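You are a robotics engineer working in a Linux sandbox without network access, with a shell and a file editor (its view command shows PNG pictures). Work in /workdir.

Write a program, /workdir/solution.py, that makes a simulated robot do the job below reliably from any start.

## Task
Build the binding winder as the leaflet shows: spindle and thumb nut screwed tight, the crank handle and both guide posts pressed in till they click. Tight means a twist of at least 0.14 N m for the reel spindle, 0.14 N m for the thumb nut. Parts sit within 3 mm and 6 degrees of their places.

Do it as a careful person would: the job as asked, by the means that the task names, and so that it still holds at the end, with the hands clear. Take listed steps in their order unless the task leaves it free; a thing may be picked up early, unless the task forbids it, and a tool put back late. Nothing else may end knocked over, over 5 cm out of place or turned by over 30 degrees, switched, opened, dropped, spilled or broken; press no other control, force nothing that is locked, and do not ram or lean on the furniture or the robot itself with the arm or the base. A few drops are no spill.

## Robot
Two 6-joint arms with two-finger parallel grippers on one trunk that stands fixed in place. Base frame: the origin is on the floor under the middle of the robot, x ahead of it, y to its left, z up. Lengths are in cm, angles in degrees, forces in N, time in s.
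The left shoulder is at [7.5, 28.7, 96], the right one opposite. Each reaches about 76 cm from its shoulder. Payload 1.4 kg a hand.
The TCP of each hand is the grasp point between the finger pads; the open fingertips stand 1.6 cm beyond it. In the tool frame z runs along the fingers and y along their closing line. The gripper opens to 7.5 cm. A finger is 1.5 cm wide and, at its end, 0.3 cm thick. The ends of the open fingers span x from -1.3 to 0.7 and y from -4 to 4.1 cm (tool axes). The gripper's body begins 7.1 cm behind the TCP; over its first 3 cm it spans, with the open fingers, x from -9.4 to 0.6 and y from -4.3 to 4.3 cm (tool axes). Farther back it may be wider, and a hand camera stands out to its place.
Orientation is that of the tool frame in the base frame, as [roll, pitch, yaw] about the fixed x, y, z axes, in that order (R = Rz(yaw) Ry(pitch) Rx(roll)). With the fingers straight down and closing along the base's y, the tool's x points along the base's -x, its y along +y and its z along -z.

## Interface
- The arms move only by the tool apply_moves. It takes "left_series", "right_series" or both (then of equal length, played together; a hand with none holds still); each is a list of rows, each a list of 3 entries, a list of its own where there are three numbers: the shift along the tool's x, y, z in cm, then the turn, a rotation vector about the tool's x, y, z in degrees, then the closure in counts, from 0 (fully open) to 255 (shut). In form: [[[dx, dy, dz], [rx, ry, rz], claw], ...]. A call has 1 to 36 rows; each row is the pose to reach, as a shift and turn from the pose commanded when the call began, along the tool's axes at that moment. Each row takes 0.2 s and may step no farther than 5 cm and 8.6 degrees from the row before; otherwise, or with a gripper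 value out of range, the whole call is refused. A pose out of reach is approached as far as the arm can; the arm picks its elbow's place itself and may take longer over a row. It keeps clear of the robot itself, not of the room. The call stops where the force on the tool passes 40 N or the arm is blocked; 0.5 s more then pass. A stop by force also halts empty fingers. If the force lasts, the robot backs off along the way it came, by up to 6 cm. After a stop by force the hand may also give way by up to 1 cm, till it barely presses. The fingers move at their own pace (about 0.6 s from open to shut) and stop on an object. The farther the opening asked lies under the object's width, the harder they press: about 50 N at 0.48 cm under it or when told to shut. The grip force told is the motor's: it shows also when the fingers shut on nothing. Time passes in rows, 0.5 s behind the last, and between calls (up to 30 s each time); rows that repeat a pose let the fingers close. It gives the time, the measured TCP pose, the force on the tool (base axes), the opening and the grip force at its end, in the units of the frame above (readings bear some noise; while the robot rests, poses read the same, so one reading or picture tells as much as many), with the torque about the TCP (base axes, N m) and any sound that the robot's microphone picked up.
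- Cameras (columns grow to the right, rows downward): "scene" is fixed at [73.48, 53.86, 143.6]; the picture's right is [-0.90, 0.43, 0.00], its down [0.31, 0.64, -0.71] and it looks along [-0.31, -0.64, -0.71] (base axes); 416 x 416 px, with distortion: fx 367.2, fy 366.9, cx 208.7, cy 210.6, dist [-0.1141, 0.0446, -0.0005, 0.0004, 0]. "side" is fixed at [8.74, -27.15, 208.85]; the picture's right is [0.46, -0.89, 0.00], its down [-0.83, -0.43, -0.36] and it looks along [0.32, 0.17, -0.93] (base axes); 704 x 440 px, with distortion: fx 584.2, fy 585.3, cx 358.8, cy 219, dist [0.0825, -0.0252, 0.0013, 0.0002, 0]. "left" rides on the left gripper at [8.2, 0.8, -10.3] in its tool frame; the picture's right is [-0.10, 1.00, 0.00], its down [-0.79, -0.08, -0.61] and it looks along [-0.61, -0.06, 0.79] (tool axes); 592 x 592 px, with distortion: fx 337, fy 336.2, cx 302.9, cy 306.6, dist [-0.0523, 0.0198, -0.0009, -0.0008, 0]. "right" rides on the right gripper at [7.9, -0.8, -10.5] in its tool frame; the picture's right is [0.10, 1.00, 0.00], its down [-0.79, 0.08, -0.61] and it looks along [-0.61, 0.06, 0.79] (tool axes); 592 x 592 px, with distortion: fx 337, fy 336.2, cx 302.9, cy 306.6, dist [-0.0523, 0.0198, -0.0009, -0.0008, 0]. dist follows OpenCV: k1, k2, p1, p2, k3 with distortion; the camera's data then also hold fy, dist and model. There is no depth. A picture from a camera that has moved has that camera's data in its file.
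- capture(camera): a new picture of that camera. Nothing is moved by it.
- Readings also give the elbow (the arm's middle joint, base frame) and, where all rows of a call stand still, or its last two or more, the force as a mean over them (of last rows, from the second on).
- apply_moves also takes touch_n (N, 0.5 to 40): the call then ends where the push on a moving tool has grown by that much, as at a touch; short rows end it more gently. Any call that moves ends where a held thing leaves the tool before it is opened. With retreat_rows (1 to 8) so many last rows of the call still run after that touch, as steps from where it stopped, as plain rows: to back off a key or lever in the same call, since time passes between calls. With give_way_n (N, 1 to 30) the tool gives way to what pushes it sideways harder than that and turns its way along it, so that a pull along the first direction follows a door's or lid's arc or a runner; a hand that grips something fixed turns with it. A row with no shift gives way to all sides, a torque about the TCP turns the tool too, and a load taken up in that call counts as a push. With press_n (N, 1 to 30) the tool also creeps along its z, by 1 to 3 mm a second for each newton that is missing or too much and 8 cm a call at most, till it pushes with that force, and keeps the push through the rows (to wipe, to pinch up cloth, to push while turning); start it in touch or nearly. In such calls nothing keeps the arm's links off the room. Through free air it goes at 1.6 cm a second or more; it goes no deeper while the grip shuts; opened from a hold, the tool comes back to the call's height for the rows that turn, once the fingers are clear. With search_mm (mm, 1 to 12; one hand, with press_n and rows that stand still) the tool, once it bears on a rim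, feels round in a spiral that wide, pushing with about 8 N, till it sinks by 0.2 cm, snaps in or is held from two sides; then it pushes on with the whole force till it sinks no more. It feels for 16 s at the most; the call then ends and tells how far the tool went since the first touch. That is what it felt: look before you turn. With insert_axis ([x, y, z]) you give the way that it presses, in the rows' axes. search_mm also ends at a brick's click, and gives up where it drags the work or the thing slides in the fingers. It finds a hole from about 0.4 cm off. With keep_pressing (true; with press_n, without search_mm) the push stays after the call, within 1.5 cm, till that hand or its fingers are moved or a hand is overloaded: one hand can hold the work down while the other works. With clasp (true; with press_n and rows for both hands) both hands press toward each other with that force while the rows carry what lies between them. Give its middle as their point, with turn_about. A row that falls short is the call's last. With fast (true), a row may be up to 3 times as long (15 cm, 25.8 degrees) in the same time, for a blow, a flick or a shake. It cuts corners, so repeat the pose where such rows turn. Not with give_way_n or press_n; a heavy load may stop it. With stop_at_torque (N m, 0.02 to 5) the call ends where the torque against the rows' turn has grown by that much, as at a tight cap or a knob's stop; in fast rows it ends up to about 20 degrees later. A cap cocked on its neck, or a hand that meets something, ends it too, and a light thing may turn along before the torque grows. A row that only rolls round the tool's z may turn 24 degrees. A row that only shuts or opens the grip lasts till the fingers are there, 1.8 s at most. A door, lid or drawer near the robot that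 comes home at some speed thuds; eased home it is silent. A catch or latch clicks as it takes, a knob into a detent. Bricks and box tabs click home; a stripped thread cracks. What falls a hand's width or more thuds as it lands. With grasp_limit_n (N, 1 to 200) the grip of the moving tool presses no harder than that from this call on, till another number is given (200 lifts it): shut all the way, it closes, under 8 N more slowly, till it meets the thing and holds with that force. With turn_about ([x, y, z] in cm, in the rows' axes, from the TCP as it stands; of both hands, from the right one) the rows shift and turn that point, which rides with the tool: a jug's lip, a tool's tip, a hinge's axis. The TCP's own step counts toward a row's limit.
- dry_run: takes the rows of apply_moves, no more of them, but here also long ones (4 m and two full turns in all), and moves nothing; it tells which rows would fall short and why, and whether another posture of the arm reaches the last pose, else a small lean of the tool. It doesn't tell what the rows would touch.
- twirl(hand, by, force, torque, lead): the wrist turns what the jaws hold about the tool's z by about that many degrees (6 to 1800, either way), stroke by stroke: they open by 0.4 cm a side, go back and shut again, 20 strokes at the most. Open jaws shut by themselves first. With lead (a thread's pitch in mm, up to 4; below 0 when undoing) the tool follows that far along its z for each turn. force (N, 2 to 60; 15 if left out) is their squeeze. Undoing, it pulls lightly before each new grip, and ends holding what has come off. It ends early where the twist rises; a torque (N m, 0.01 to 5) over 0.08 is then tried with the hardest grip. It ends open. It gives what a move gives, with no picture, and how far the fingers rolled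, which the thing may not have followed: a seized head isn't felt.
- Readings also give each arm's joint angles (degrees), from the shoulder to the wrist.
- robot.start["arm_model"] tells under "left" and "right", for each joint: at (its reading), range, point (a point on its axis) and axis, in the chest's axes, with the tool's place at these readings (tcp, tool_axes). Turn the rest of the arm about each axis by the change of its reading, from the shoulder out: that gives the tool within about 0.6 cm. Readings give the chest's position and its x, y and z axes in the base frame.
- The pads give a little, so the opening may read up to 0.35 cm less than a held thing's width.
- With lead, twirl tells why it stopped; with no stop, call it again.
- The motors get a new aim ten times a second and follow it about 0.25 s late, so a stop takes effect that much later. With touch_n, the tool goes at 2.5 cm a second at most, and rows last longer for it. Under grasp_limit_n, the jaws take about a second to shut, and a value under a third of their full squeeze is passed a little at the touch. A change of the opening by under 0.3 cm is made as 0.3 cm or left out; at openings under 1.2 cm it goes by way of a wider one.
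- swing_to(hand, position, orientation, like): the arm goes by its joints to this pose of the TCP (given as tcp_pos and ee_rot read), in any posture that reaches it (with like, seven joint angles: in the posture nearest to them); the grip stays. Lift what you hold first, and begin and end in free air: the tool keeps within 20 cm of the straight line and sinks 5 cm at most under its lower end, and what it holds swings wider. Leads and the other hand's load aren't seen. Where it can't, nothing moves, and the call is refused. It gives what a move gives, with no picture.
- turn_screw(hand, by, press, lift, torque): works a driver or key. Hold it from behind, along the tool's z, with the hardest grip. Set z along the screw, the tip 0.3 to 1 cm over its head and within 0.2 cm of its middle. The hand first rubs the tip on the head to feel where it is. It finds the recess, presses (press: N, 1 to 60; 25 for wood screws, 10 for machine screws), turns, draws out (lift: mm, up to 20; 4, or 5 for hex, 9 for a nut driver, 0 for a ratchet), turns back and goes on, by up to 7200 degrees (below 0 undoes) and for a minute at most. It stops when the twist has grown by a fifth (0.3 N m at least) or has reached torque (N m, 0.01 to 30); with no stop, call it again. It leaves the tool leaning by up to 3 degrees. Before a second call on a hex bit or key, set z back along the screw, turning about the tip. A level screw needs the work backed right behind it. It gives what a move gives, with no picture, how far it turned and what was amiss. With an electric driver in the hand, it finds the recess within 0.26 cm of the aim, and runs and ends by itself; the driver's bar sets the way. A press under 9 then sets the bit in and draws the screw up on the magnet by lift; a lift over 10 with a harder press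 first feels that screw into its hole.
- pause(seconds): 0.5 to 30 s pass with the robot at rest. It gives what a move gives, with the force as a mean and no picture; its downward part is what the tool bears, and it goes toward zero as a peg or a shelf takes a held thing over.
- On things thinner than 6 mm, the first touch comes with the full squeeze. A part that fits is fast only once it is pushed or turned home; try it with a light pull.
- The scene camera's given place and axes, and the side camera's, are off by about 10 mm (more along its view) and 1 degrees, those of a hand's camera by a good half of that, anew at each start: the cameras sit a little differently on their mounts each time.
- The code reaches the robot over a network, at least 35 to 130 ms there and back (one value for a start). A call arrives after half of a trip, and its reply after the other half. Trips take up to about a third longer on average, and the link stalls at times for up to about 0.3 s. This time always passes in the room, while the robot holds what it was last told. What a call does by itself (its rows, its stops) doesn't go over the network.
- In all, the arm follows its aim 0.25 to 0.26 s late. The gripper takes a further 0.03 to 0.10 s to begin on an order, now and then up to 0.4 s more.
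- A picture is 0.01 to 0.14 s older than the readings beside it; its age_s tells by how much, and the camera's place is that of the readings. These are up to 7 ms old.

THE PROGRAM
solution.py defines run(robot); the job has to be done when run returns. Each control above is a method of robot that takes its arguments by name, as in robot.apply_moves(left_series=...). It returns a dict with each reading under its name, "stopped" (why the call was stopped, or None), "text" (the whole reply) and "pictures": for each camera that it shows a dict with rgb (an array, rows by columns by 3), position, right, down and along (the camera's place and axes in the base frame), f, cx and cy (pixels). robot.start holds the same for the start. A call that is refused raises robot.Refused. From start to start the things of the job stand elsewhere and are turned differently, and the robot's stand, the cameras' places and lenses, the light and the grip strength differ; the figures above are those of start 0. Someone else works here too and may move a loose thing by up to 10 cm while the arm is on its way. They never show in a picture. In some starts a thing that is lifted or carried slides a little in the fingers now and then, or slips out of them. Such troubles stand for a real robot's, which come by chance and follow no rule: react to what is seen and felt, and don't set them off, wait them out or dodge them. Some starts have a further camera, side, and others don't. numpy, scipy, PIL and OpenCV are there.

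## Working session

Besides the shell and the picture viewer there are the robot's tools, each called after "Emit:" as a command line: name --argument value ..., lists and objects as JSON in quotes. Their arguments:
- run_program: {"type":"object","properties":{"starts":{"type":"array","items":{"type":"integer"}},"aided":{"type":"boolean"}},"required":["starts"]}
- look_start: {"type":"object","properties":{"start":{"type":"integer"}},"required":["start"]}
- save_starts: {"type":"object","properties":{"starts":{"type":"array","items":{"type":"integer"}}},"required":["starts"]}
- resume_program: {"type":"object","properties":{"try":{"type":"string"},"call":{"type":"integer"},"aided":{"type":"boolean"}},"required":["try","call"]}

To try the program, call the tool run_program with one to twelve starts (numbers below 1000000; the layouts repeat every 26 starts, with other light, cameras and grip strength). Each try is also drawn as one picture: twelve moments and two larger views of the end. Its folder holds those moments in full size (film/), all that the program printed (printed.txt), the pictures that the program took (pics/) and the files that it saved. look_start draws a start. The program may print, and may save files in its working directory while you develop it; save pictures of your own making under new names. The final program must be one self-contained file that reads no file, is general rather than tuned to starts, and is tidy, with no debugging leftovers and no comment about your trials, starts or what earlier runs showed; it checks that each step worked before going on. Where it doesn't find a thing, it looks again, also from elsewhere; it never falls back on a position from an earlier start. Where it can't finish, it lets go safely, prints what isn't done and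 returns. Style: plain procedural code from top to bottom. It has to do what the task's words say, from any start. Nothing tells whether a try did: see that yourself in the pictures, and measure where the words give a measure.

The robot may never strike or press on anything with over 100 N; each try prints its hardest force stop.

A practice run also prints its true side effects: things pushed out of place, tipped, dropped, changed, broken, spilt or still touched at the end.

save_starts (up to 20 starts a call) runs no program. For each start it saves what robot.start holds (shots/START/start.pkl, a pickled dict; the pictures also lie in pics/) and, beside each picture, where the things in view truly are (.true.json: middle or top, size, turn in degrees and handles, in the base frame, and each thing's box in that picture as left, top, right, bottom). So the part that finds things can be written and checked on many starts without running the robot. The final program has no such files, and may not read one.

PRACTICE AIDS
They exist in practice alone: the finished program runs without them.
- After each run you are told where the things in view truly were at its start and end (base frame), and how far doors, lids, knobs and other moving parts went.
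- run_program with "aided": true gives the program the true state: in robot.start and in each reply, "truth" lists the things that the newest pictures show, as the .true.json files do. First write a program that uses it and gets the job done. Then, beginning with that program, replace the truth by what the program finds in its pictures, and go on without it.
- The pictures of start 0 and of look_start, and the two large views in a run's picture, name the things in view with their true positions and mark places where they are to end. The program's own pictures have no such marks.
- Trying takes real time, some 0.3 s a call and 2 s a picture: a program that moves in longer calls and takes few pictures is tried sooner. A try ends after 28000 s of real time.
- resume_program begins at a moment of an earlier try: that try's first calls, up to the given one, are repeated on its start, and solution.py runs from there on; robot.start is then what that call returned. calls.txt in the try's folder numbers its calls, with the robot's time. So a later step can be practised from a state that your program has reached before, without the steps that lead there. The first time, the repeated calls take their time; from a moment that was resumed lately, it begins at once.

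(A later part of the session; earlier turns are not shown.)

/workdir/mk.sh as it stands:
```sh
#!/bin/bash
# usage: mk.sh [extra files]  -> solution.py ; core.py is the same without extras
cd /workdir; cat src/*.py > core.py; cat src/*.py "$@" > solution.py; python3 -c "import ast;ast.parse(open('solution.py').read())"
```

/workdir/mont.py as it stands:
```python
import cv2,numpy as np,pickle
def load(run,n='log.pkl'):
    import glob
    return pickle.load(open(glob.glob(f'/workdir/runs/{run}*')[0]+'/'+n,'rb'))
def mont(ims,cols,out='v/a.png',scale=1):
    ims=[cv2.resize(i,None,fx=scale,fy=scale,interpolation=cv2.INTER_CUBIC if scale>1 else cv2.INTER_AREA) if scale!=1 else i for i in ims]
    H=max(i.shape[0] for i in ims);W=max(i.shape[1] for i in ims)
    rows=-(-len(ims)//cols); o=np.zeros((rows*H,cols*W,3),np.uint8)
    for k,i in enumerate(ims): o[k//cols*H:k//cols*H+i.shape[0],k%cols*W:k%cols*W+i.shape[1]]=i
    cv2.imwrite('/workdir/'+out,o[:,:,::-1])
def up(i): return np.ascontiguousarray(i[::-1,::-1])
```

Emit:
resume_program --try "048_start134" --call 472 --aided true

```text
start 134: the program ran to its end; ended at 1817 s after 134 calls; force stops 0; side effects: none; picture: runs/050_start134/film.png
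truly, at the start (base frame, cm): spacer ring middle [26.0, -0.4, 74.7], turned -116.0 degrees; teal reel flange middle [56.9, 28.6, 75.1], turned 18.0 degrees; pink binding roll middle [34.6, 25.5, 77.2], turned 101.0 degrees; cream reel flange middle [44.5, -34.2, 75.5], turned 178.0 degrees; reel spindle middle [39.8, -22.8, 75.5], turned -42.0 degrees; thumb nut middle [31.9, 3.3, 75.0], turned -172.0 degrees; crank handle middle [34.8, -3.6, 75.1], turned -147.0 degrees; guide post middle [33.2, -22.3, 80.3], turned -90.0 degrees; guide post middle [33.2, -26.5, 80.3], turned -90.0 degrees; post block middle [33.2, -26.5, 75.2], turned -90.0 degrees; blue class mat middle [43.2, -3.0, 74.1], turned -90.0 degrees; winder base middle [46.7, -3.0, 76.3], turned -90.0 degrees
truly, at the end (base frame, cm): spacer ring middle [46.6, -7.5, 79.5], turned -77.0 degrees; teal reel flange middle [46.7, -7.5, 80.7], turned -26.0 degrees; pink binding roll middle [46.7, -7.5, 83.2], turned 94.0 degrees; cream reel flange middle [46.7, -7.5, 86.5], turned -89.0 degrees; reel spindle middle [46.7, -7.5, 83.1], turned -90.0 degrees; thumb nut middle [46.7, -7.5, 88.6], turned 176.0 degrees; crank handle middle [46.8, -12.0, 88.5], turned 124.0 degrees; guide post middle [49.2, 3.0, 81.4], turned -60.0 degrees; guide post middle [44.2, 7.0, 81.4], turned -60.0 degrees; post block middle [33.3, -26.5, 75.2], turned -90.0 degrees
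477 crank no free way for the left arm  
[] None
```

```bash
cd /workdir; python3 lg.py 050_134 t 470 545 guess,base,carrier | cut -c1-150; sed -i "s/^RESUME = .*/RESUME = None/" x_dbg.py; ./mk.sh x_dbg.py; rm -rf old/src_v9; cp -r src old/src_v9
```

```text
pics 42 41
476 confirm crank .73 [.2 -1.86 .61 .05 .01 -.01] T(39.0 -10.8 75.1 -175 84)
476 rake crank left 50.00 .00 [-. -1. .] T(39.0 -10.8 75.1 -175 84)
477 TROUBLE crank no free way for the left arm T(39.0 -10.8 75.1 -175 84)
479 confirm base .79 [-. -.01 .06 .01 -. .] T(46.7 -3.0 76.3 -90 0)
481 confirm block .94 [. -.01 .01 . -. -.] T(33.2 -26.5 75.2 -90 0)
485 confirm crank .77 [.12 -.07 .01 -.01 -.01 .] T(39.0 -10.8 75.1 -175 84)
485 rake crank left 55.00 -30.00 [-. -1. .] T(39.0 -10.8 75.1 -175 84)
496 confirm crank .37 [.05 .01 -1.53 .06 -.59 -.04] T(38.9 -14.6 75.1 176 84)
496 find_in crank .82 T(38.9 -14.6 75.1 176 84)
496 plan crank right 90.00 1.81 4.43 False 21.18
500 approach crank .57 True [. . -.03 .07 -.04 .02] T(38.9 -14.6 75.1 176 84)
502 at crank [.11 .13 -.09 .02 .01 .02]
505 sight crank .00 .81 [-.29 . 1.73 .1 .03 -.02] 3.57 T(39.1 -15.3 84.3 176 83)
507 sight crank .00 .83 [.17 .01 .62 .04 -. -.05] 3.57 T(49.9 -25.8 78.2 152 84)
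508 down crank .30 [-.14 -.09 .22 -. .05 -.03] T(49.9 -25.3 75.2 153 84)
514 confirm crank .76 [-1.11 -.94 2.35 .09 -. .04] T(49.9 -25.4 75.1 153 84)
514 plan crank right 80.00 2.40 3.40 True 1.34
516 approach crank .81 True [-.01 .01 -.03 -.01 .01 .] T(49.9 -25.4 75.1 153 84)
520 at crank [-.1 .09 .11 . -.01 -.04]
523 sight crank .00 .73 [.03 .63 -.2 -.03 -. -.03] 1.75 T(49.8 -25.3 77.7 153 84)
525 sight crank .00 .79 [-.18 .72 1.12 .01 .05 -.] 1.71 T(47.0 -12.1 91.5 124 2)
529 sight crank .00 .79 [-.05 -.57 .36 . -. -.] 1.71 T(46.6 -12.1 90.1 124 3)
530 home crank [.05 1.14 .86] T(46.7 -12.1 89.6 124 3)
533 sight crank .00 .83 [-.03 -.64 .25 .06 .01 .01] 1.71 T(46.7 -12.0 88.6 124 3)
533 rim crank .72 .10 [.05 .11 1.1] [.4 .4 2.6] T(46.7 -12.0 88.6 124 3)
534 press crank 17 {'crank'} [.05 -.01 .91] T(46.7 -12.0 88.5 124 2)
540 inspect crank .77 [.02 . .28] T(46.8 -12.0 88.5 124 0)
540 socket .14
540 DONE crank T(46.8 -12.0 88.5 124 0)
542 confirm post1 .63 [-.01 -.01 -.01 .03 .03 -.] T(33.2 -22.3 80.3 -90 0) T(33.2 -26.5 80.3 -90 0)
542 plan post1 right 30.00 9.30 3.00 True .22
545 approach post1 .70 True [-.03 -.01 -. -.01 -.01 -.] T(33.2 -22.3 80.3 -90 0) T(33.2 -26.5 80.3 -90 0)
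```

Emit:
run_program --starts '[129,136,137,138,140,141,142,143,144,145,146,147]' --aided true

```text
start 129: the program ran to its end; ended at 1759 s after 624 calls; force stops 0; side effects: none; picture: runs/051_start129/film.png
truly, at the start (base frame, cm): spacer ring middle [53.0, 29.7, 74.7], turned -105.0 degrees; teal reel flange middle [64.2, 29.5, 75.1], turned -90.0 degrees; pink binding roll middle [44.7, 13.3, 77.2], turned 5.0 degrees; cream reel flange middle [54.3, -25.8, 75.5], turned 176.0 degrees; reel spindle middle [68.0, -16.3, 75.4], turned -45.0 degrees; thumb nut middle [42.8, 7.0, 75.0], turned -63.0 degrees; crank handle middle [42.6, -33.7, 74.9], turned -174.0 degrees; guide post middle [43.2, -12.3, 80.3], turned -90.0 degrees; guide post middle [43.2, -16.5, 80.3], turned -90.0 degrees; post block middle [43.2, -16.5, 75.2], turned -90.0 degrees
truly, at the end (base frame, cm): spacer ring middle [56.4, 2.4, 79.5], turned -117.0 degrees; teal reel flange middle [56.4, 2.4, 80.7], turned -119.0 degrees; pink binding roll middle [56.4, 2.4, 83.2], turned 2.0 degrees; cream reel flange middle [56.4, 2.4, 86.5], turned -92.0 degrees; reel spindle middle [56.4, 2.4, 83.1], turned -130.0 degrees; thumb nut middle [56.4, 2.4, 88.6], turned -55.0 degrees; crank handle middle [56.3, -2.1, 88.5], turned 97.0 degrees; guide post middle [54.2, 16.9, 81.4], turned -51.0 degrees; guide post middle [59.1, 12.8, 81.4], turned -41.0 degrees
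The winder is built.

start 136: the program ran to its end; ended at 1941 s after 699 calls; force stops 0; side effects: none; picture: runs/051_start136/film.png
truly, at the start (base frame, cm): spacer ring middle [31.8, 0.8, 74.7], turned 173.0 degrees; teal reel flange middle [55.7, 29.3, 75.1], turned 81.0 degrees; pink binding roll middle [33.0, 15.2, 77.2], turned 54.0 degrees; cream reel flange middle [49.9, -26.6, 75.5], turned 94.0 degrees; reel spindle middle [61.8, -18.1, 75.5], turned 43.0 degrees; thumb nut middle [63.1, 2.0, 75.0], turned -118.0 degrees; crank handle middle [34.5, -21.5, 75.7], turned -153.0 degrees; guide post middle [38.2, -12.3, 80.3], turned -90.0 degrees; guide post middle [38.2, -16.5, 80.3], turned -90.0 degrees; post block middle [38.2, -16.5, 75.2], turned -90.0 degrees; blue class mat middle [48.2, 7.0, 74.1], turned -90.0 degrees; winder base middle [51.7, 7.0, 76.3], turned -90.0 degrees
truly, at the end (base frame, cm): spacer ring middle [51.4, 2.5, 79.5], turned 130.0 degrees; teal reel flange middle [51.4, 2.4, 80.7], turned 48.0 degrees; pink binding roll middle [51.4, 2.4, 83.2], turned 33.0 degrees; cream reel flange middle [51.3, 2.4, 86.5], turned -92.0 degrees; reel spindle middle [51.4, 2.4, 83.1], turned -80.0 degrees; thumb nut middle [51.4, 2.4, 88.6], turned 175.0 degrees; crank handle middle [51.2, -2.1, 88.5], turned -46.0 degrees; guide post middle [54.1, 12.9, 81.4], turned -54.0 degrees; guide post middle [49.2, 17.0, 81.4], turned -51.0 degrees; post block middle [38.3, -16.4, 75.2], turned -89.0 degrees
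381 nut the nut is no longer where it was  
572 crank no free way for the right arm  
The winder is built.

start 137: the program ran to its end; ended at 1510 s after 548 calls; force stops 0; side effects: none; picture: runs/051_start137/film.png
truly, at the start (base frame, cm): spacer ring middle [42.3, 19.4, 74.7], turned -127.0 degrees; teal reel flange middle [59.5, 30.3, 75.1], turned -151.0 degrees; pink binding roll middle [43.4, 35.8, 77.2], turned 53.0 degrees; cream reel flange middle [54.7, -22.5, 75.5], turned -109.0 degrees; reel spindle middle [43.9, 0.6, 75.5], turned 169.0 degrees; thumb nut middle [60.2, -11.0, 75.0], turned 24.0 degrees; crank handle middle [36.3, -27.1, 75.1], turned 165.0 degrees; guide post middle [43.2, -12.3, 80.3], turned -90.0 degrees; guide post middle [43.2, -16.5, 80.3], turned -90.0 degrees; post block middle [43.2, -16.5, 75.2], turned -90.0 degrees; blue class mat middle [53.2, 7.0, 74.1], turned -90.0 degrees; winder base middle [56.7, 7.0, 76.3], turned -90.0 degrees
truly, at the end (base frame, cm): spacer ring middle [56.6, 2.7, 79.5], turned -158.0 degrees; teal reel flange middle [56.6, 2.7, 80.7], turned 168.0 degrees; pink binding roll middle [56.6, 2.7, 83.2], turned 13.0 degrees; cream reel flange middle [56.6, 2.7, 86.5], turned -91.0 degrees; thumb nut middle [56.6, 2.6, 88.6], turned 18.0 degrees; crank handle middle [56.5, -1.8, 88.5], turned -176.0 degrees; guide post middle [54.1, 17.2, 81.4], turned -50.0 degrees; guide post middle [59.1, 13.1, 81.4], turned -40.0 degrees; post block middle [43.2, -16.5, 75.2], turned -90.0 degrees
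The winder is built.

start 138: the program ran to its end; ended at 1756 s after 639 calls; force stops 0; side effects: none; picture: runs/051_start138/film.png
truly, at the start (base frame, cm): spacer ring middle [42.3, -2.1, 74.7], turned -3.0 degrees; teal reel flange middle [63.9, 23.5, 75.1], turned 19.0 degrees; pink binding roll middle [42.8, 12.1, 77.2], turned 139.0 degrees; cream reel flange middle [60.1, -31.9, 75.5], turned 95.0 degrees; reel spindle middle [51.4, -17.3, 75.5], turned 17.0 degrees; thumb nut middle [66.7, -7.5, 75.0], turned 93.0 degrees; crank handle middle [48.7, -26.0, 75.1], turned 153.0 degrees; guide post middle [43.2, -17.3, 80.3], turned -90.0 degrees; guide post middle [43.2, -21.5, 80.3], turned -90.0 degrees; blue class mat middle [53.2, 2.0, 74.1], turned -90.0 degrees; winder base middle [56.7, 2.0, 76.3], turned -90.0 degrees; post block middle [43.2, -21.5, 75.2], turned -90.0 degrees
truly, at the end (base frame, cm): spacer ring middle [56.6, -2.6, 79.5], turned -18.0 degrees; teal reel flange middle [56.6, -2.6, 80.7], turned -5.0 degrees; pink binding roll middle [56.6, -2.6, 83.2], turned 115.0 degrees; cream reel flange middle [56.5, -2.6, 86.5], turned -92.0 degrees; reel spindle middle [56.5, -2.6, 83.1], turned -140.0 degrees; thumb nut middle [56.5, -2.6, 88.6], turned 129.0 degrees; crank handle middle [56.3, -7.1, 88.5], turned -142.0 degrees; guide post middle [59.1, 7.9, 81.4], turned -60.0 degrees; guide post middle [54.2, 11.9, 81.4], turned -60.0 degrees; post block middle [43.3, -21.3, 75.2], turned -90.0 degrees
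The winder is built.

start 140: the program ran to its end; ended at 1775 s after 675 calls; force stops 0; side effects: none; picture: runs/051_start140/film.png
truly, at the start (base frame, cm): spacer ring middle [45.4, -12.3, 74.7], turned -165.0 degrees; teal reel flange middle [45.0, -0.7, 75.1], turned 34.0 degrees; pink binding roll middle [50.8, 25.4, 77.2], turned -17.0 degrees; cream reel flange middle [61.2, -33.5, 75.5], turned -90.0 degrees; reel spindle middle [72.8, -27.7, 75.4], turned -53.0 degrees; thumb nut middle [50.8, -39.9, 75.0], turned 147.0 degrees; crank handle middle [43.3, -17.5, 75.1], turned 180.0 degrees; guide post middle [48.2, -22.3, 80.3], turned -90.0 degrees; guide post middle [48.2, -26.5, 80.3], turned -90.0 degrees; blue class mat middle [58.2, -3.0, 74.1], turned -90.0 degrees; post block middle [48.2, -26.5, 75.2], turned -90.0 degrees; winder base middle [61.7, -3.0, 76.3], turned -90.0 degrees
truly, at the end (base frame, cm): spacer ring middle [60.8, -8.6, 79.5], turned 153.0 degrees; teal reel flange middle [60.9, -8.6, 80.7], turned 3.0 degrees; pink binding roll middle [60.9, -8.6, 83.2], turned -57.0 degrees; cream reel flange middle [60.8, -8.7, 86.5], turned -94.0 degrees; reel spindle middle [60.9, -8.6, 83.1], turned -161.0 degrees; thumb nut middle [60.9, -8.6, 88.6], turned 166.0 degrees; crank handle middle [60.5, -13.2, 88.5], turned -145.0 degrees; guide post middle [59.2, 6.0, 81.4], turned -64.0 degrees; guide post middle [64.0, 1.7, 81.4], turned -74.0 degrees; post block middle [48.3, -26.6, 75.2], turned -91.0 degrees
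The winder is built.

start 141: the program ran to its end; ended at 1598 s after 586 calls; force stops 0; side effects: none; picture: runs/051_start141/film.png
truly, at the start (base frame, cm): spacer ring middle [33.3, -4.8, 74.7], turned 90.0 degrees; teal reel flange middle [53.5, 13.0, 75.1], turned -170.0 degrees; pink binding roll middle [42.3, 21.5, 77.2], turned -93.0 degrees; cream reel flange middle [51.2, -38.5, 75.5], turned -90.0 degrees; reel spindle middle [37.0, 0.2, 75.5], turned -165.0 degrees; thumb nut middle [40.6, -17.6, 75.0], turned 80.0 degrees; crank handle middle [44.1, -25.6, 75.1], turned -161.0 degrees; guide post middle [38.2, -27.3, 80.3], turned -90.0 degrees; guide post middle [38.2, -31.5, 80.3], turned -90.0 degrees; post block middle [38.2, -31.5, 75.2], turned -90.0 degrees; blue class mat middle [48.2, -8.0, 74.1], turned -90.0 degrees; winder base middle [51.7, -8.0, 76.3], turned -90.0 degrees
truly, at the end (base frame, cm): spacer ring middle [51.7, -12.5, 79.5], turned 97.0 degrees; teal reel flange middle [51.8, -12.5, 80.7], turned 158.0 degrees; pink binding roll middle [51.7, -12.5, 83.2], turned -125.0 degrees; cream reel flange middle [51.7, -12.4, 86.5], turned -90.0 degrees; reel spindle middle [51.7, -12.5, 83.1], turned -175.0 degrees; thumb nut middle [51.7, -12.5, 88.6], turned 87.0 degrees; crank handle middle [51.7, -16.9, 88.5], turned -167.0 degrees; guide post middle [54.2, -2.0, 81.4], turned -60.0 degrees; guide post middle [49.2, 2.0, 81.4], turned -51.0 degrees; post block middle [38.5, -31.5, 75.2], turned -91.0 degrees
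The winder is built.

start 142: the program ran to its end; ended at 1679 s after 632 calls; force stops 0; side effects: none; picture: runs/051_start142/film.png
truly, at the start (base frame, cm): spacer ring middle [37.7, 26.3, 74.7], turned -137.0 degrees; teal reel flange middle [53.4, 28.9, 75.1], turned 120.0 degrees; pink binding roll middle [29.6, 0.9, 77.2], turned -78.0 degrees; cream reel flange middle [48.1, -37.2, 75.5], turned -116.0 degrees; reel spindle middle [59.4, -4.4, 75.5], turned -5.0 degrees; thumb nut middle [27.0, -19.8, 75.0], turned -50.0 degrees; crank handle middle [36.0, -42.7, 74.8], turned -45.0 degrees; guide post middle [33.2, -22.3, 80.3], turned -90.0 degrees; guide post middle [33.2, -26.5, 80.3], turned -90.0 degrees; post block middle [33.2, -26.5, 75.2], turned -90.0 degrees; blue class mat middle [43.2, -3.0, 74.1], turned -90.0 degrees; winder base middle [46.7, -3.0, 76.3], turned -90.0 degrees
truly, at the end (base frame, cm): spacer ring middle [46.6, -7.5, 79.5], turned -144.0 degrees; teal reel flange middle [46.6, -7.4, 80.7], turned 64.0 degrees; pink binding roll middle [46.6, -7.5, 83.2], turned -115.0 degrees; cream reel flange middle [46.6, -7.6, 86.5], turned -92.0 degrees; reel spindle middle [46.6, -7.5, 83.1], turned 139.0 degrees; thumb nut middle [46.6, -7.5, 88.6], turned -81.0 degrees; crank handle middle [46.4, -12.1, 88.5], turned -123.0 degrees; guide post middle [49.2, 3.0, 81.4], turned -62.0 degrees; guide post middle [44.2, 7.0, 81.4], turned -52.0 degrees; post block middle [33.3, -26.5, 75.2], turned -90.0 degrees
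The winder is built.

start 143: the program ran to its end; ended at 1948 s after 722 calls; force stops 0; side effects: none; picture: runs/051_start143/film.png
truly, at the start (base frame, cm): spacer ring middle [27.9, 28.0, 74.7], turned -148.0 degrees; teal reel flange middle [54.2, 34.5, 75.1], turned -90.0 degrees; pink binding roll middle [33.3, 13.9, 77.2], turned 72.0 degrees; cream reel flange middle [45.5, -12.8, 75.5], turned 12.0 degrees; reel spindle middle [58.3, -17.1, 75.4], turned 42.0 degrees; thumb nut middle [35.1, -25.6, 75.0], turned 45.0 degrees; crank handle middle [30.9, -19.6, 75.1], turned -20.0 degrees; guide post middle [33.2, -7.3, 80.3], turned -90.0 degrees; guide post middle [33.2, -11.5, 80.3], turned -90.0 degrees; post block middle [33.2, -11.5, 75.2], turned -90.0 degrees; blue class mat middle [43.2, 12.0, 74.1], turned -90.0 degrees; winder base middle [46.7, 12.0, 76.3], turned -90.0 degrees; leaflet middle [74.7, 15.3, 87.3], turned -85.0 degrees
truly, at the end (base frame, cm): spacer ring middle [46.7, 7.5, 79.5], turned -90.0 degrees; teal reel flange middle [46.7, 7.5, 80.7], turned -102.0 degrees; pink binding roll middle [46.7, 7.5, 83.2], turned 69.0 degrees; cream reel flange middle [46.6, 7.5, 86.5], turned -90.0 degrees; reel spindle middle [46.7, 7.5, 83.1], turned -178.0 degrees; thumb nut middle [46.7, 7.5, 88.6], turned 117.0 degrees; crank handle middle [46.6, 3.0, 88.5], turned -80.0 degrees; guide post middle [44.2, 22.0, 81.4], turned -47.0 degrees; guide post middle [49.2, 18.0, 81.4], turned -50.0 degrees; post block middle [33.2, -11.5, 75.2], turned -90.0 degrees
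307 cream the cream slipped out of the fingers  
The winder is built.

start 144: the program ran to its end; ended at 1665 s after 627 calls; force stops 0; side effects: none; picture: runs/051_start144/film.png
truly, at the start (base frame, cm): spacer ring middle [33.1, 10.2, 74.7], turned -15.0 degrees; teal reel flange middle [53.8, 16.0, 75.1], turned -156.0 degrees; pink binding roll middle [31.9, 18.1, 77.2], turned 148.0 degrees; cream reel flange middle [51.0, -42.1, 75.5], turned -26.0 degrees; reel spindle middle [37.8, -14.1, 75.5], turned -71.0 degrees; thumb nut middle [62.3, -15.8, 75.0], turned 76.0 degrees; crank handle middle [34.3, -23.4, 75.2], turned 26.0 degrees; guide post middle [38.2, -27.3, 80.3], turned -90.0 degrees; guide post middle [38.2, -31.5, 80.3], turned -90.0 degrees; post block middle [38.2, -31.5, 75.2], turned -90.0 degrees; blue class mat middle [48.2, -8.0, 74.1], turned -90.0 degrees; winder base middle [51.7, -8.0, 76.3], turned -90.0 degrees
truly, at the end (base frame, cm): spacer ring middle [51.7, -12.5, 79.5], turned -60.0 degrees; teal reel flange middle [51.7, -12.5, 80.7], turned 178.0 degrees; pink binding roll middle [51.7, -12.5, 83.2], turned 102.0 degrees; cream reel flange middle [51.7, -12.6, 86.5], turned -91.0 degrees; reel spindle middle [51.7, -12.5, 83.1], turned 130.0 degrees; thumb nut middle [51.7, -12.5, 88.6], turned 27.0 degrees; crank handle middle [51.6, -17.1, 88.5], turned -128.0 degrees; guide post middle [54.2, -2.0, 81.4], turned -60.0 degrees; guide post middle [49.2, 2.0, 81.4], turned -51.0 degrees; post block middle [38.4, -31.5, 75.2], turned -91.0 degrees
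69 spindle the spindle slipped out of the fingers  
333 cream the cream is no longer where it was  
The winder is built.

start 145: the program ran to its end; ended at 1705 s after 607 calls; force stops 0; side effects: none; picture: runs/051_start145/film.png
truly, at the start (base frame, cm): spacer ring middle [38.2, 22.3, 74.7], turned -141.0 degrees; teal reel flange middle [62.2, 37.8, 75.1], turned -175.0 degrees; pink binding roll middle [63.7, 20.0, 77.2], turned 94.0 degrees; cream reel flange middle [51.6, -26.1, 75.5], turned -8.0 degrees; reel spindle middle [29.9, -13.9, 75.1], turned -176.0 degrees; thumb nut middle [40.8, 3.0, 75.0], turned 131.0 degrees; crank handle middle [62.3, -11.1, 75.1], turned -25.0 degrees; guide post middle [38.2, -12.3, 80.3], turned -90.0 degrees; guide post middle [38.2, -16.5, 80.3], turned -90.0 degrees; post block middle [38.2, -16.5, 75.2], turned -90.0 degrees; blue class mat middle [48.2, 7.0, 74.1], turned -90.0 degrees; winder base middle [51.7, 7.0, 76.3], turned -90.0 degrees
truly, at the end (base frame, cm): spacer ring middle [51.3, 2.4, 79.5], turned -166.0 degrees; teal reel flange middle [51.2, 2.4, 80.7], turned 137.0 degrees; pink binding roll middle [51.3, 2.4, 83.2], turned 65.0 degrees; cream reel flange middle [51.2, 2.4, 86.5], turned -92.0 degrees; reel spindle middle [51.3, 2.3, 83.1], turned -163.0 degrees; thumb nut middle [51.3, 2.3, 88.6], turned 119.0 degrees; crank handle middle [51.1, -2.1, 88.5], turned -124.0 degrees; guide post middle [54.1, 12.7, 81.4], turned -59.0 degrees; guide post middle [49.3, 16.9, 81.4], turned -46.0 degrees; post block middle [38.3, -16.4, 75.2], turned -90.0 degrees
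87 spindle the spindle is not on its place  
The winder is built.

start 146: the program ran to its end; ended at 1700 s after 632 calls; force stops 0; side effects: none; picture: runs/051_start146/film.png
truly, at the start (base frame, cm): spacer ring middle [48.5, 32.1, 74.7], turned -48.0 degrees; teal reel flange middle [65.1, 33.0, 75.1], turned -107.0 degrees; pink binding roll middle [37.6, 1.8, 77.2], turned -169.0 degrees; cream reel flange middle [59.1, -31.9, 75.5], turned 96.0 degrees; reel spindle middle [66.9, -18.2, 75.5], turned 19.0 degrees; thumb nut middle [36.4, -12.2, 75.0], turned 104.0 degrees; crank handle middle [37.0, -7.5, 75.1], turned 166.0 degrees; guide post middle [43.2, -17.3, 80.3], turned -90.0 degrees; guide post middle [43.2, -21.5, 80.3], turned -90.0 degrees; blue class mat middle [53.2, 2.0, 74.1], turned -90.0 degrees; winder base middle [56.7, 2.0, 76.3], turned -90.0 degrees; post block middle [43.2, -21.5, 75.2], turned -90.0 degrees
truly, at the end (base frame, cm): spacer ring middle [56.6, -2.5, 79.5], turned -111.0 degrees; teal reel flange middle [56.6, -2.5, 80.7], turned -151.0 degrees; pink binding roll middle [56.6, -2.5, 83.2], turned 179.0 degrees; cream reel flange middle [56.5, -2.5, 86.5], turned -90.0 degrees; reel spindle middle [56.6, -2.5, 83.1], turned 164.0 degrees; thumb nut middle [56.6, -2.5, 88.6], turned 129.0 degrees; crank handle middle [56.6, -7.0, 88.5], turned -166.0 degrees; guide post middle [59.2, 8.0, 81.4], turned -59.0 degrees; guide post middle [54.2, 12.0, 81.4], turned -60.0 degrees; post block middle [43.3, -21.3, 75.2], turned -90.0 degrees
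The winder is built.

start 147: the program ran to its end; ended at 1538 s after 570 calls; force stops 0; side effects: none; picture: runs/051_start147/film.png
truly, at the start (base frame, cm): spacer ring middle [26.9, 11.7, 74.7], turned 108.0 degrees; teal reel flange middle [29.6, 31.4, 75.1], turned -154.0 degrees; pink binding roll middle [27.7, 3.5, 77.2], turned -92.0 degrees; cream reel flange middle [46.2, -23.5, 75.5], turned -90.0 degrees; reel spindle middle [30.5, -27.1, 75.5], turned 64.0 degrees; thumb nut middle [56.6, -23.7, 75.0], turned -25.0 degrees; crank handle middle [33.6, -8.7, 75.8], turned 71.0 degrees; guide post middle [33.2, -12.3, 80.3], turned -90.0 degrees; guide post middle [33.2, -16.5, 80.3], turned -90.0 degrees; post block middle [33.2, -16.5, 75.2], turned -90.0 degrees; blue class mat middle [43.2, 7.0, 74.1], turned -90.0 degrees; winder base middle [46.7, 7.0, 76.3], turned -90.0 degrees
truly, at the end (base frame, cm): spacer ring middle [46.6, 2.5, 79.5], turned 71.0 degrees; teal reel flange middle [46.6, 2.6, 80.7], turned -82.0 degrees; pink binding roll middle [46.6, 2.5, 83.2], turned -68.0 degrees; cream reel flange middle [46.6, 2.5, 86.5], turned -91.0 degrees; reel spindle middle [46.6, 2.5, 83.1], turned 150.0 degrees; thumb nut middle [46.6, 2.5, 88.6], turned -1.0 degrees; crank handle middle [46.5, -2.0, 88.5], turned -142.0 degrees; guide post middle [44.2, 17.0, 81.4], turned -50.0 degrees; guide post middle [49.2, 13.0, 81.4], turned -40.0 degrees; post block middle [33.2, -16.4, 75.2], turned -90.0 degrees
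The winder is built.
```

```bash
cd /workdir; python3 lg.py 051_145 t 52 125 guess,base,carrier | cut -c1-140; echo; python3 lg.py 048_139 t 236 285 guess,base,carrier | cut -c1-140; echo;  python3 lg.py 051_136 t 555 585 guess,base,carrier | cut -c1-140
```

```text
56 survey
56 find_in base .89
56 find_in block .81
56 find_in teal .83
56 find_in cream .84
56 find_in roll .97
56 find_in spacer .96
56 find_in nut .90
56 find_in spindle .51
56 find_in crank .78
60 confirm spindle .48 [-.29 -.35 -.33 -.01 -.03 .02] T(29.9 -13.9 75.1 -176 102)
60 find_in spindle .49 T(29.9 -13.9 75.1 -176 102)
60 plan spindle left 40.00 1.15 5.20 True 4.42
63 approach spindle 0 True [. . . . . .] T(29.9 -13.9 75.1 -176 102)
67 at spindle [.07 -.08 -.04 .03 -.07 .11]
70 sight spindle .00 .50 [-.15 -.91 -.13 -.14 -.01 -.08] 3.42 T(29.8 -13.7 86.8 -174 101)
73 sight spindle .00 .41 [.04 1.09 .03 -.04 -.03 .36] 3.42 T(51.6 2.2 86.8 -165 2)
78 sight spindle .00 .58 [. .18 . .18 .01 -.27] 3.42 T(51.7 2.3 85.5 -165 1)
80 home spindle [.12 1.77 .25] T(51.7 2.4 84.7 -165 1)
83 sight spindle .00 .64 [-.17 .29 -.14 .03 .03 .08] 3.42 T(51.7 2.5 83.8 -166 0)
83 rim spindle 1.35 .10 [.06 .84 .44] [.6 . 1.5] T(51.7 2.5 83.8 -166 0)
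87 inspect spindle .37 [. -2.77 .16] T(51.7 2.5 83.8 -166 0)
87 TROUBLE spindle the spindle is not on its place T(51.7 2.5 83.8 -166 0)
96 confirm base .85 [-.02 .02 .51 -.11 -.15 .] T(51.7 7.0 76.3 -90 0)
98 confirm block .97 [.02 -.01 -.1 .02 .02 -.01] T(38.2 -16.5 75.2 -90 0)
102 inspect spindle .75 [.1 .75 1.06] T(51.7 2.5 83.8 -166 0)
102 strokes spindle left 40.00 1.20 140.00 -2205.17 T(51.7 2.5 83.8 -166 0)
105 approach spindle .68 True [.46 .26 .02 .03 .07 .01] T(51.7 2.5 83.8 -166 0)
109 stroke spindle -137.82 .14 T(51.5 2.4 83.8 58 0)
117 stroke spindle -137.82 .15 T(51.5 2.4 83.8 -80 0)
122 stroke spindle -137.82 .15 T(51.5 2.4 83.7 141 0)

237 confirm spacer .94 [-. -.01 -. -. -.02 .] T(49.2 17.5 74.7 -103 0)
237 plan spacer left 62.50 .94 5.60 True .71
240 approach spacer .74 True [-.12 .02 -. -.02 -.03 .01] T(49.2 17.5 74.7 -103 0)
246 at spacer [.17 .48 .07 .13 -.01 .15]
247 badgap spacer .00 T(49.3 17.3 74.7 -106 0)
247 TROUBLE spacer the fingers did not get the spacer T(49.3 17.3 74.7 -106 0)
253 confirm base .81 [-.02 .04 -.11 .01 .01 -.] T(66.5 7.2 76.3 -91 0)
255 confirm block 1.00 [.01 -.01 -.05 .03 -.03 -.01] T(53.2 -16.5 75.2 -90 0)
257 confirm spacer .95 [-. -.01 -. .07 -.22 .] T(49.3 17.3 74.7 -106 0)
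257 plan spacer right 60.00 .95 5.60 True .87
260 approach spacer .97 True [.09 -.11 . .04 .01 -.03] T(49.3 17.3 74.7 -106 0)
264 at spacer [.21 -.17 -.07 -.01 -.03 .1]
267 sight spacer .00 1.00 [-.01 .04 .01 -.04 . -.02] 3.87 T(49.4 17.4 77.4 -106 0)
269 sight spacer .00 .93 [-.01 .01 .02 -. .01 .] 3.87 T(66.7 2.5 92.5 -118 1)
273 sight spacer .00 .96 [-. .02 . -.01 -. .] 3.87 T(66.3 2.7 89.6 -117 1)
275 home spacer [.06 10.38 .2] T(66.4 2.7 89.8 -117 0)
276 rim spacer 10.05 .10 [.05 9.49 .1] [.1 .6 1.7] T(66.4 2.7 89.0 -117 0)
277 rim spacer 8.85 .10 [.01 8.55 .31] [1.5 1. 1.6] T(66.4 2.7 88.0 -117 0)

560 firm nut -3 .04 .26 T(51.4 2.4 88.6 178 0)
561 firm nut -6 .07 .25 T(51.4 2.4 88.6 175 0)
567 inspect nut .92 [.06 .06 .26] T(51.4 2.4 88.6 175 0)
567 DONE nut T(51.4 2.4 88.6 175 0)
571 confirm crank .59 [1.97 -3.05 -.55 -.12 .04 .13] T(34.4 -21.4 75.7 -179 113)
571 find_in crank .48 T(34.4 -21.4 75.7 -179 113)
571 plan crank right 85.00 2.40 2.60 False 12.74
572 TROUBLE crank no free way for the right arm T(34.4 -21.4 75.7 -179 113)
577 confirm base .85 [-.02 -. -.06 -.01 . .] T(51.5 6.9 76.3 -91 0)
579 confirm block 1.00 [.01 -.01 .01 .01 -. -.01] T(38.2 -16.5 75.2 -90 0)
583 confirm crank .61 [-.17 .23 .07 -. .01 -.01] T(34.4 -21.4 75.7 -179 113)
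583 find_in crank .55 T(34.4 -21.4 75.7 -179 113)
583 plan crank right 65.00 2.40 2.60 True 11.12
```

```bash
cd /workdir; python3 lg.py 048_113 t 48 260 guess,base,carrier,stroke,firm,find_in | cut -c1-140; echo; python3 lg.py 048_124 t 52 100 guess,base,carrier,stroke | cut -c1-140
```

```text
48 survey
52 confirm spindle .61 [.06 .08 .35 .02 . -.02] T(49.2 10.4 75.5 166 98)
52 plan spindle right 75.00 4.00 2.80 True 3.49
56 approach spindle .54 True [.02 . -.32 .01 -.07 -.01] T(49.2 10.4 75.5 166 98)
60 at spindle [-.07 .04 .08 -.05 -.03 -.12]
63 sight spindle .00 .60 [-.22 -2.06 .78 -.04 .08 .2] 1.12 T(48.6 9.5 77.3 -154 97)
66 sight spindle .00 .70 [-.09 -1.14 .28 -.03 .01 .12] 1.10 T(66.6 2.5 86.8 -150 3)
70 sight spindle .00 .53 [-.02 -.13 .06 .09 . -.11] 1.10 T(66.5 2.4 85.2 -150 4)
74 home spindle [.09 1.82 .73] T(66.8 2.5 85.0 -150 3)
77 sight spindle .00 .52 [.12 2.83 -.38 -.16 -.04 -.3] 1.10 T(66.8 2.5 84.4 -150 3)
77 rim spindle 1.35 .10 [.14 1.35 2.13] [-6.8 -4.5 2.1] T(66.8 2.5 84.4 -150 3)
80 sight spindle .00 .56 [.01 1.2 -.05 .08 -. -.11] 1.12 T(66.7 2.5 83.8 -152 0)
80 rim spindle 1.35 .20 [.18 .72 1.26] [-2.6 -1.9 .6] T(66.7 2.5 83.8 -152 0)
86 inspect spindle .71 [.04 .83 .36] T(66.7 2.5 83.8 -152 0)
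86 strokes spindle left 85.00 1.20 90.00 -2215.00 T(66.7 2.5 83.8 -152 0)
89 approach spindle .27 False [.03 -.01 . -. -.04 .] T(66.7 2.5 83.8 -152 0)
89 TROUBLE spindle the spindle is no longer where it was T(66.7 2.5 83.8 -152 0)
94 confirm base .78 [-.01 . -.03 .02 -.01 -.01] T(66.7 7.0 76.3 -90 0)
96 confirm block 1.00 [.01 -. .13 .02 .01 -.01] T(53.2 -16.5 75.2 -90 0)
100 inspect spindle .75 [.04 .84 .55] T(66.7 2.5 83.8 -152 0)
100 strokes spindle right 80.00 1.20 80.00 -2215.00 T(66.7 2.5 83.8 -152 0)
103 approach spindle .53 True [.26 .36 . -.04 .05 .01] T(66.7 2.5 83.8 -152 0)
225 inspect spindle .63 [.06 .07 .79] T(66.9 2.3 83.1 -136 0)
225 strokes spindle left 60.00 3.60 20.00 -18 T(66.9 2.3 83.1 -136 0)
228 approach spindle .21 False [.01 . . -.04 -.05 -.03] T(66.9 2.3 83.1 -136 0)
228 TROUBLE spindle the spindle is no longer where it was T(66.9 2.3 83.1 -136 0)
234 confirm base .79 [-.02 -. -.07 . -.02 .] T(66.9 6.8 76.3 -90 0)
236 confirm block 1.00 [.01 -. -.07 -.06 -.05 -.01] T(53.2 -16.5 75.2 -90 0)
240 inspect spindle .81 [.04 .1 .42] T(66.9 2.3 83.1 -136 0)
240 strokes spindle right 80.00 1.20 80.00 -350.10 T(66.9 2.3 83.1 -136 0)
243 approach spindle .52 True [.16 .16 . -.04 . -.02] T(66.9 2.3 83.1 -136 0)

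52 confirm spindle .64 [-.51 -.65 .38 .03 -.01 -.05] T(62.0 -31.6 75.5 112 98)
52 plan spindle right 125.00 4.00 2.80 False 9.94
54 approach spindle .70 True [.12 -.1 .37 .05 .01 -.03] T(62.0 -31.6 75.5 112 98)
57 at spindle [-.02 -.27 .05 .04 -.03 .06]
60 sight spindle .00 .77 [-.08 -.89 -.11 .02 .02 .08] 1.10 T(61.7 -31.6 77.4 108 98)
62 sight spindle .00 .82 [-.03 .01 -.04 -.01 .03 .04] 1.09 T(37.3 15.3 78.6 124 98)
63 down spindle .30 [-.08 .32 .02 -.12 -.02 .03] T(37.5 15.1 75.6 122 99)
69 confirm spindle .62 [5.43 9.35 5.59 .72 -.47 -.05] T(37.8 15.0 75.5 53 98)
69 plan spindle left 70.00 6.50 2.80 True 1.54
73 approach spindle .32 True [. -.02 -.32 -.05 .01 .] T(37.8 15.0 75.5 53 98)
73 TROUBLE spindle the spindle is no longer where it was T(37.8 15.0 75.5 53 98)
78 confirm base .86 [.03 . -.05 -.02 -.01 .] T(51.7 -3.0 76.3 -90 0)
80 confirm block .96 [.01 -. -.12 .03 .02 -.02] T(38.2 -26.5 75.2 -90 0)
84 confirm spindle .47 [-.61 .82 -2.93 -.13 .04 .] T(37.8 15.0 75.5 53 98)
84 find_in spindle .53 T(37.8 15.0 75.5 53 98)
84 plan spindle left 65.00 1.15 5.20 True 4.21
87 approach spindle .50 True [-.03 .01 -.15 -.01 .02 .] T(37.8 15.0 75.5 53 98)
89 at spindle [.1 -.34 .01 .11 -.02 .06]
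92 sight spindle .00 .57 [.24 .23 -.51 -.03 .04 -.05] 3.43 T(37.3 15.2 77.7 17 98)
94 sight spindle .00 .59 [-.15 1.31 .33 -.02 -.07 .02] 3.43 T(51.4 -7.6 86.1 -146 0)
99 sight spindle .00 .66 [-.07 -.8 .15 .05 .02 -.07] 3.43 T(51.5 -7.5 85.1 -145 2)
```

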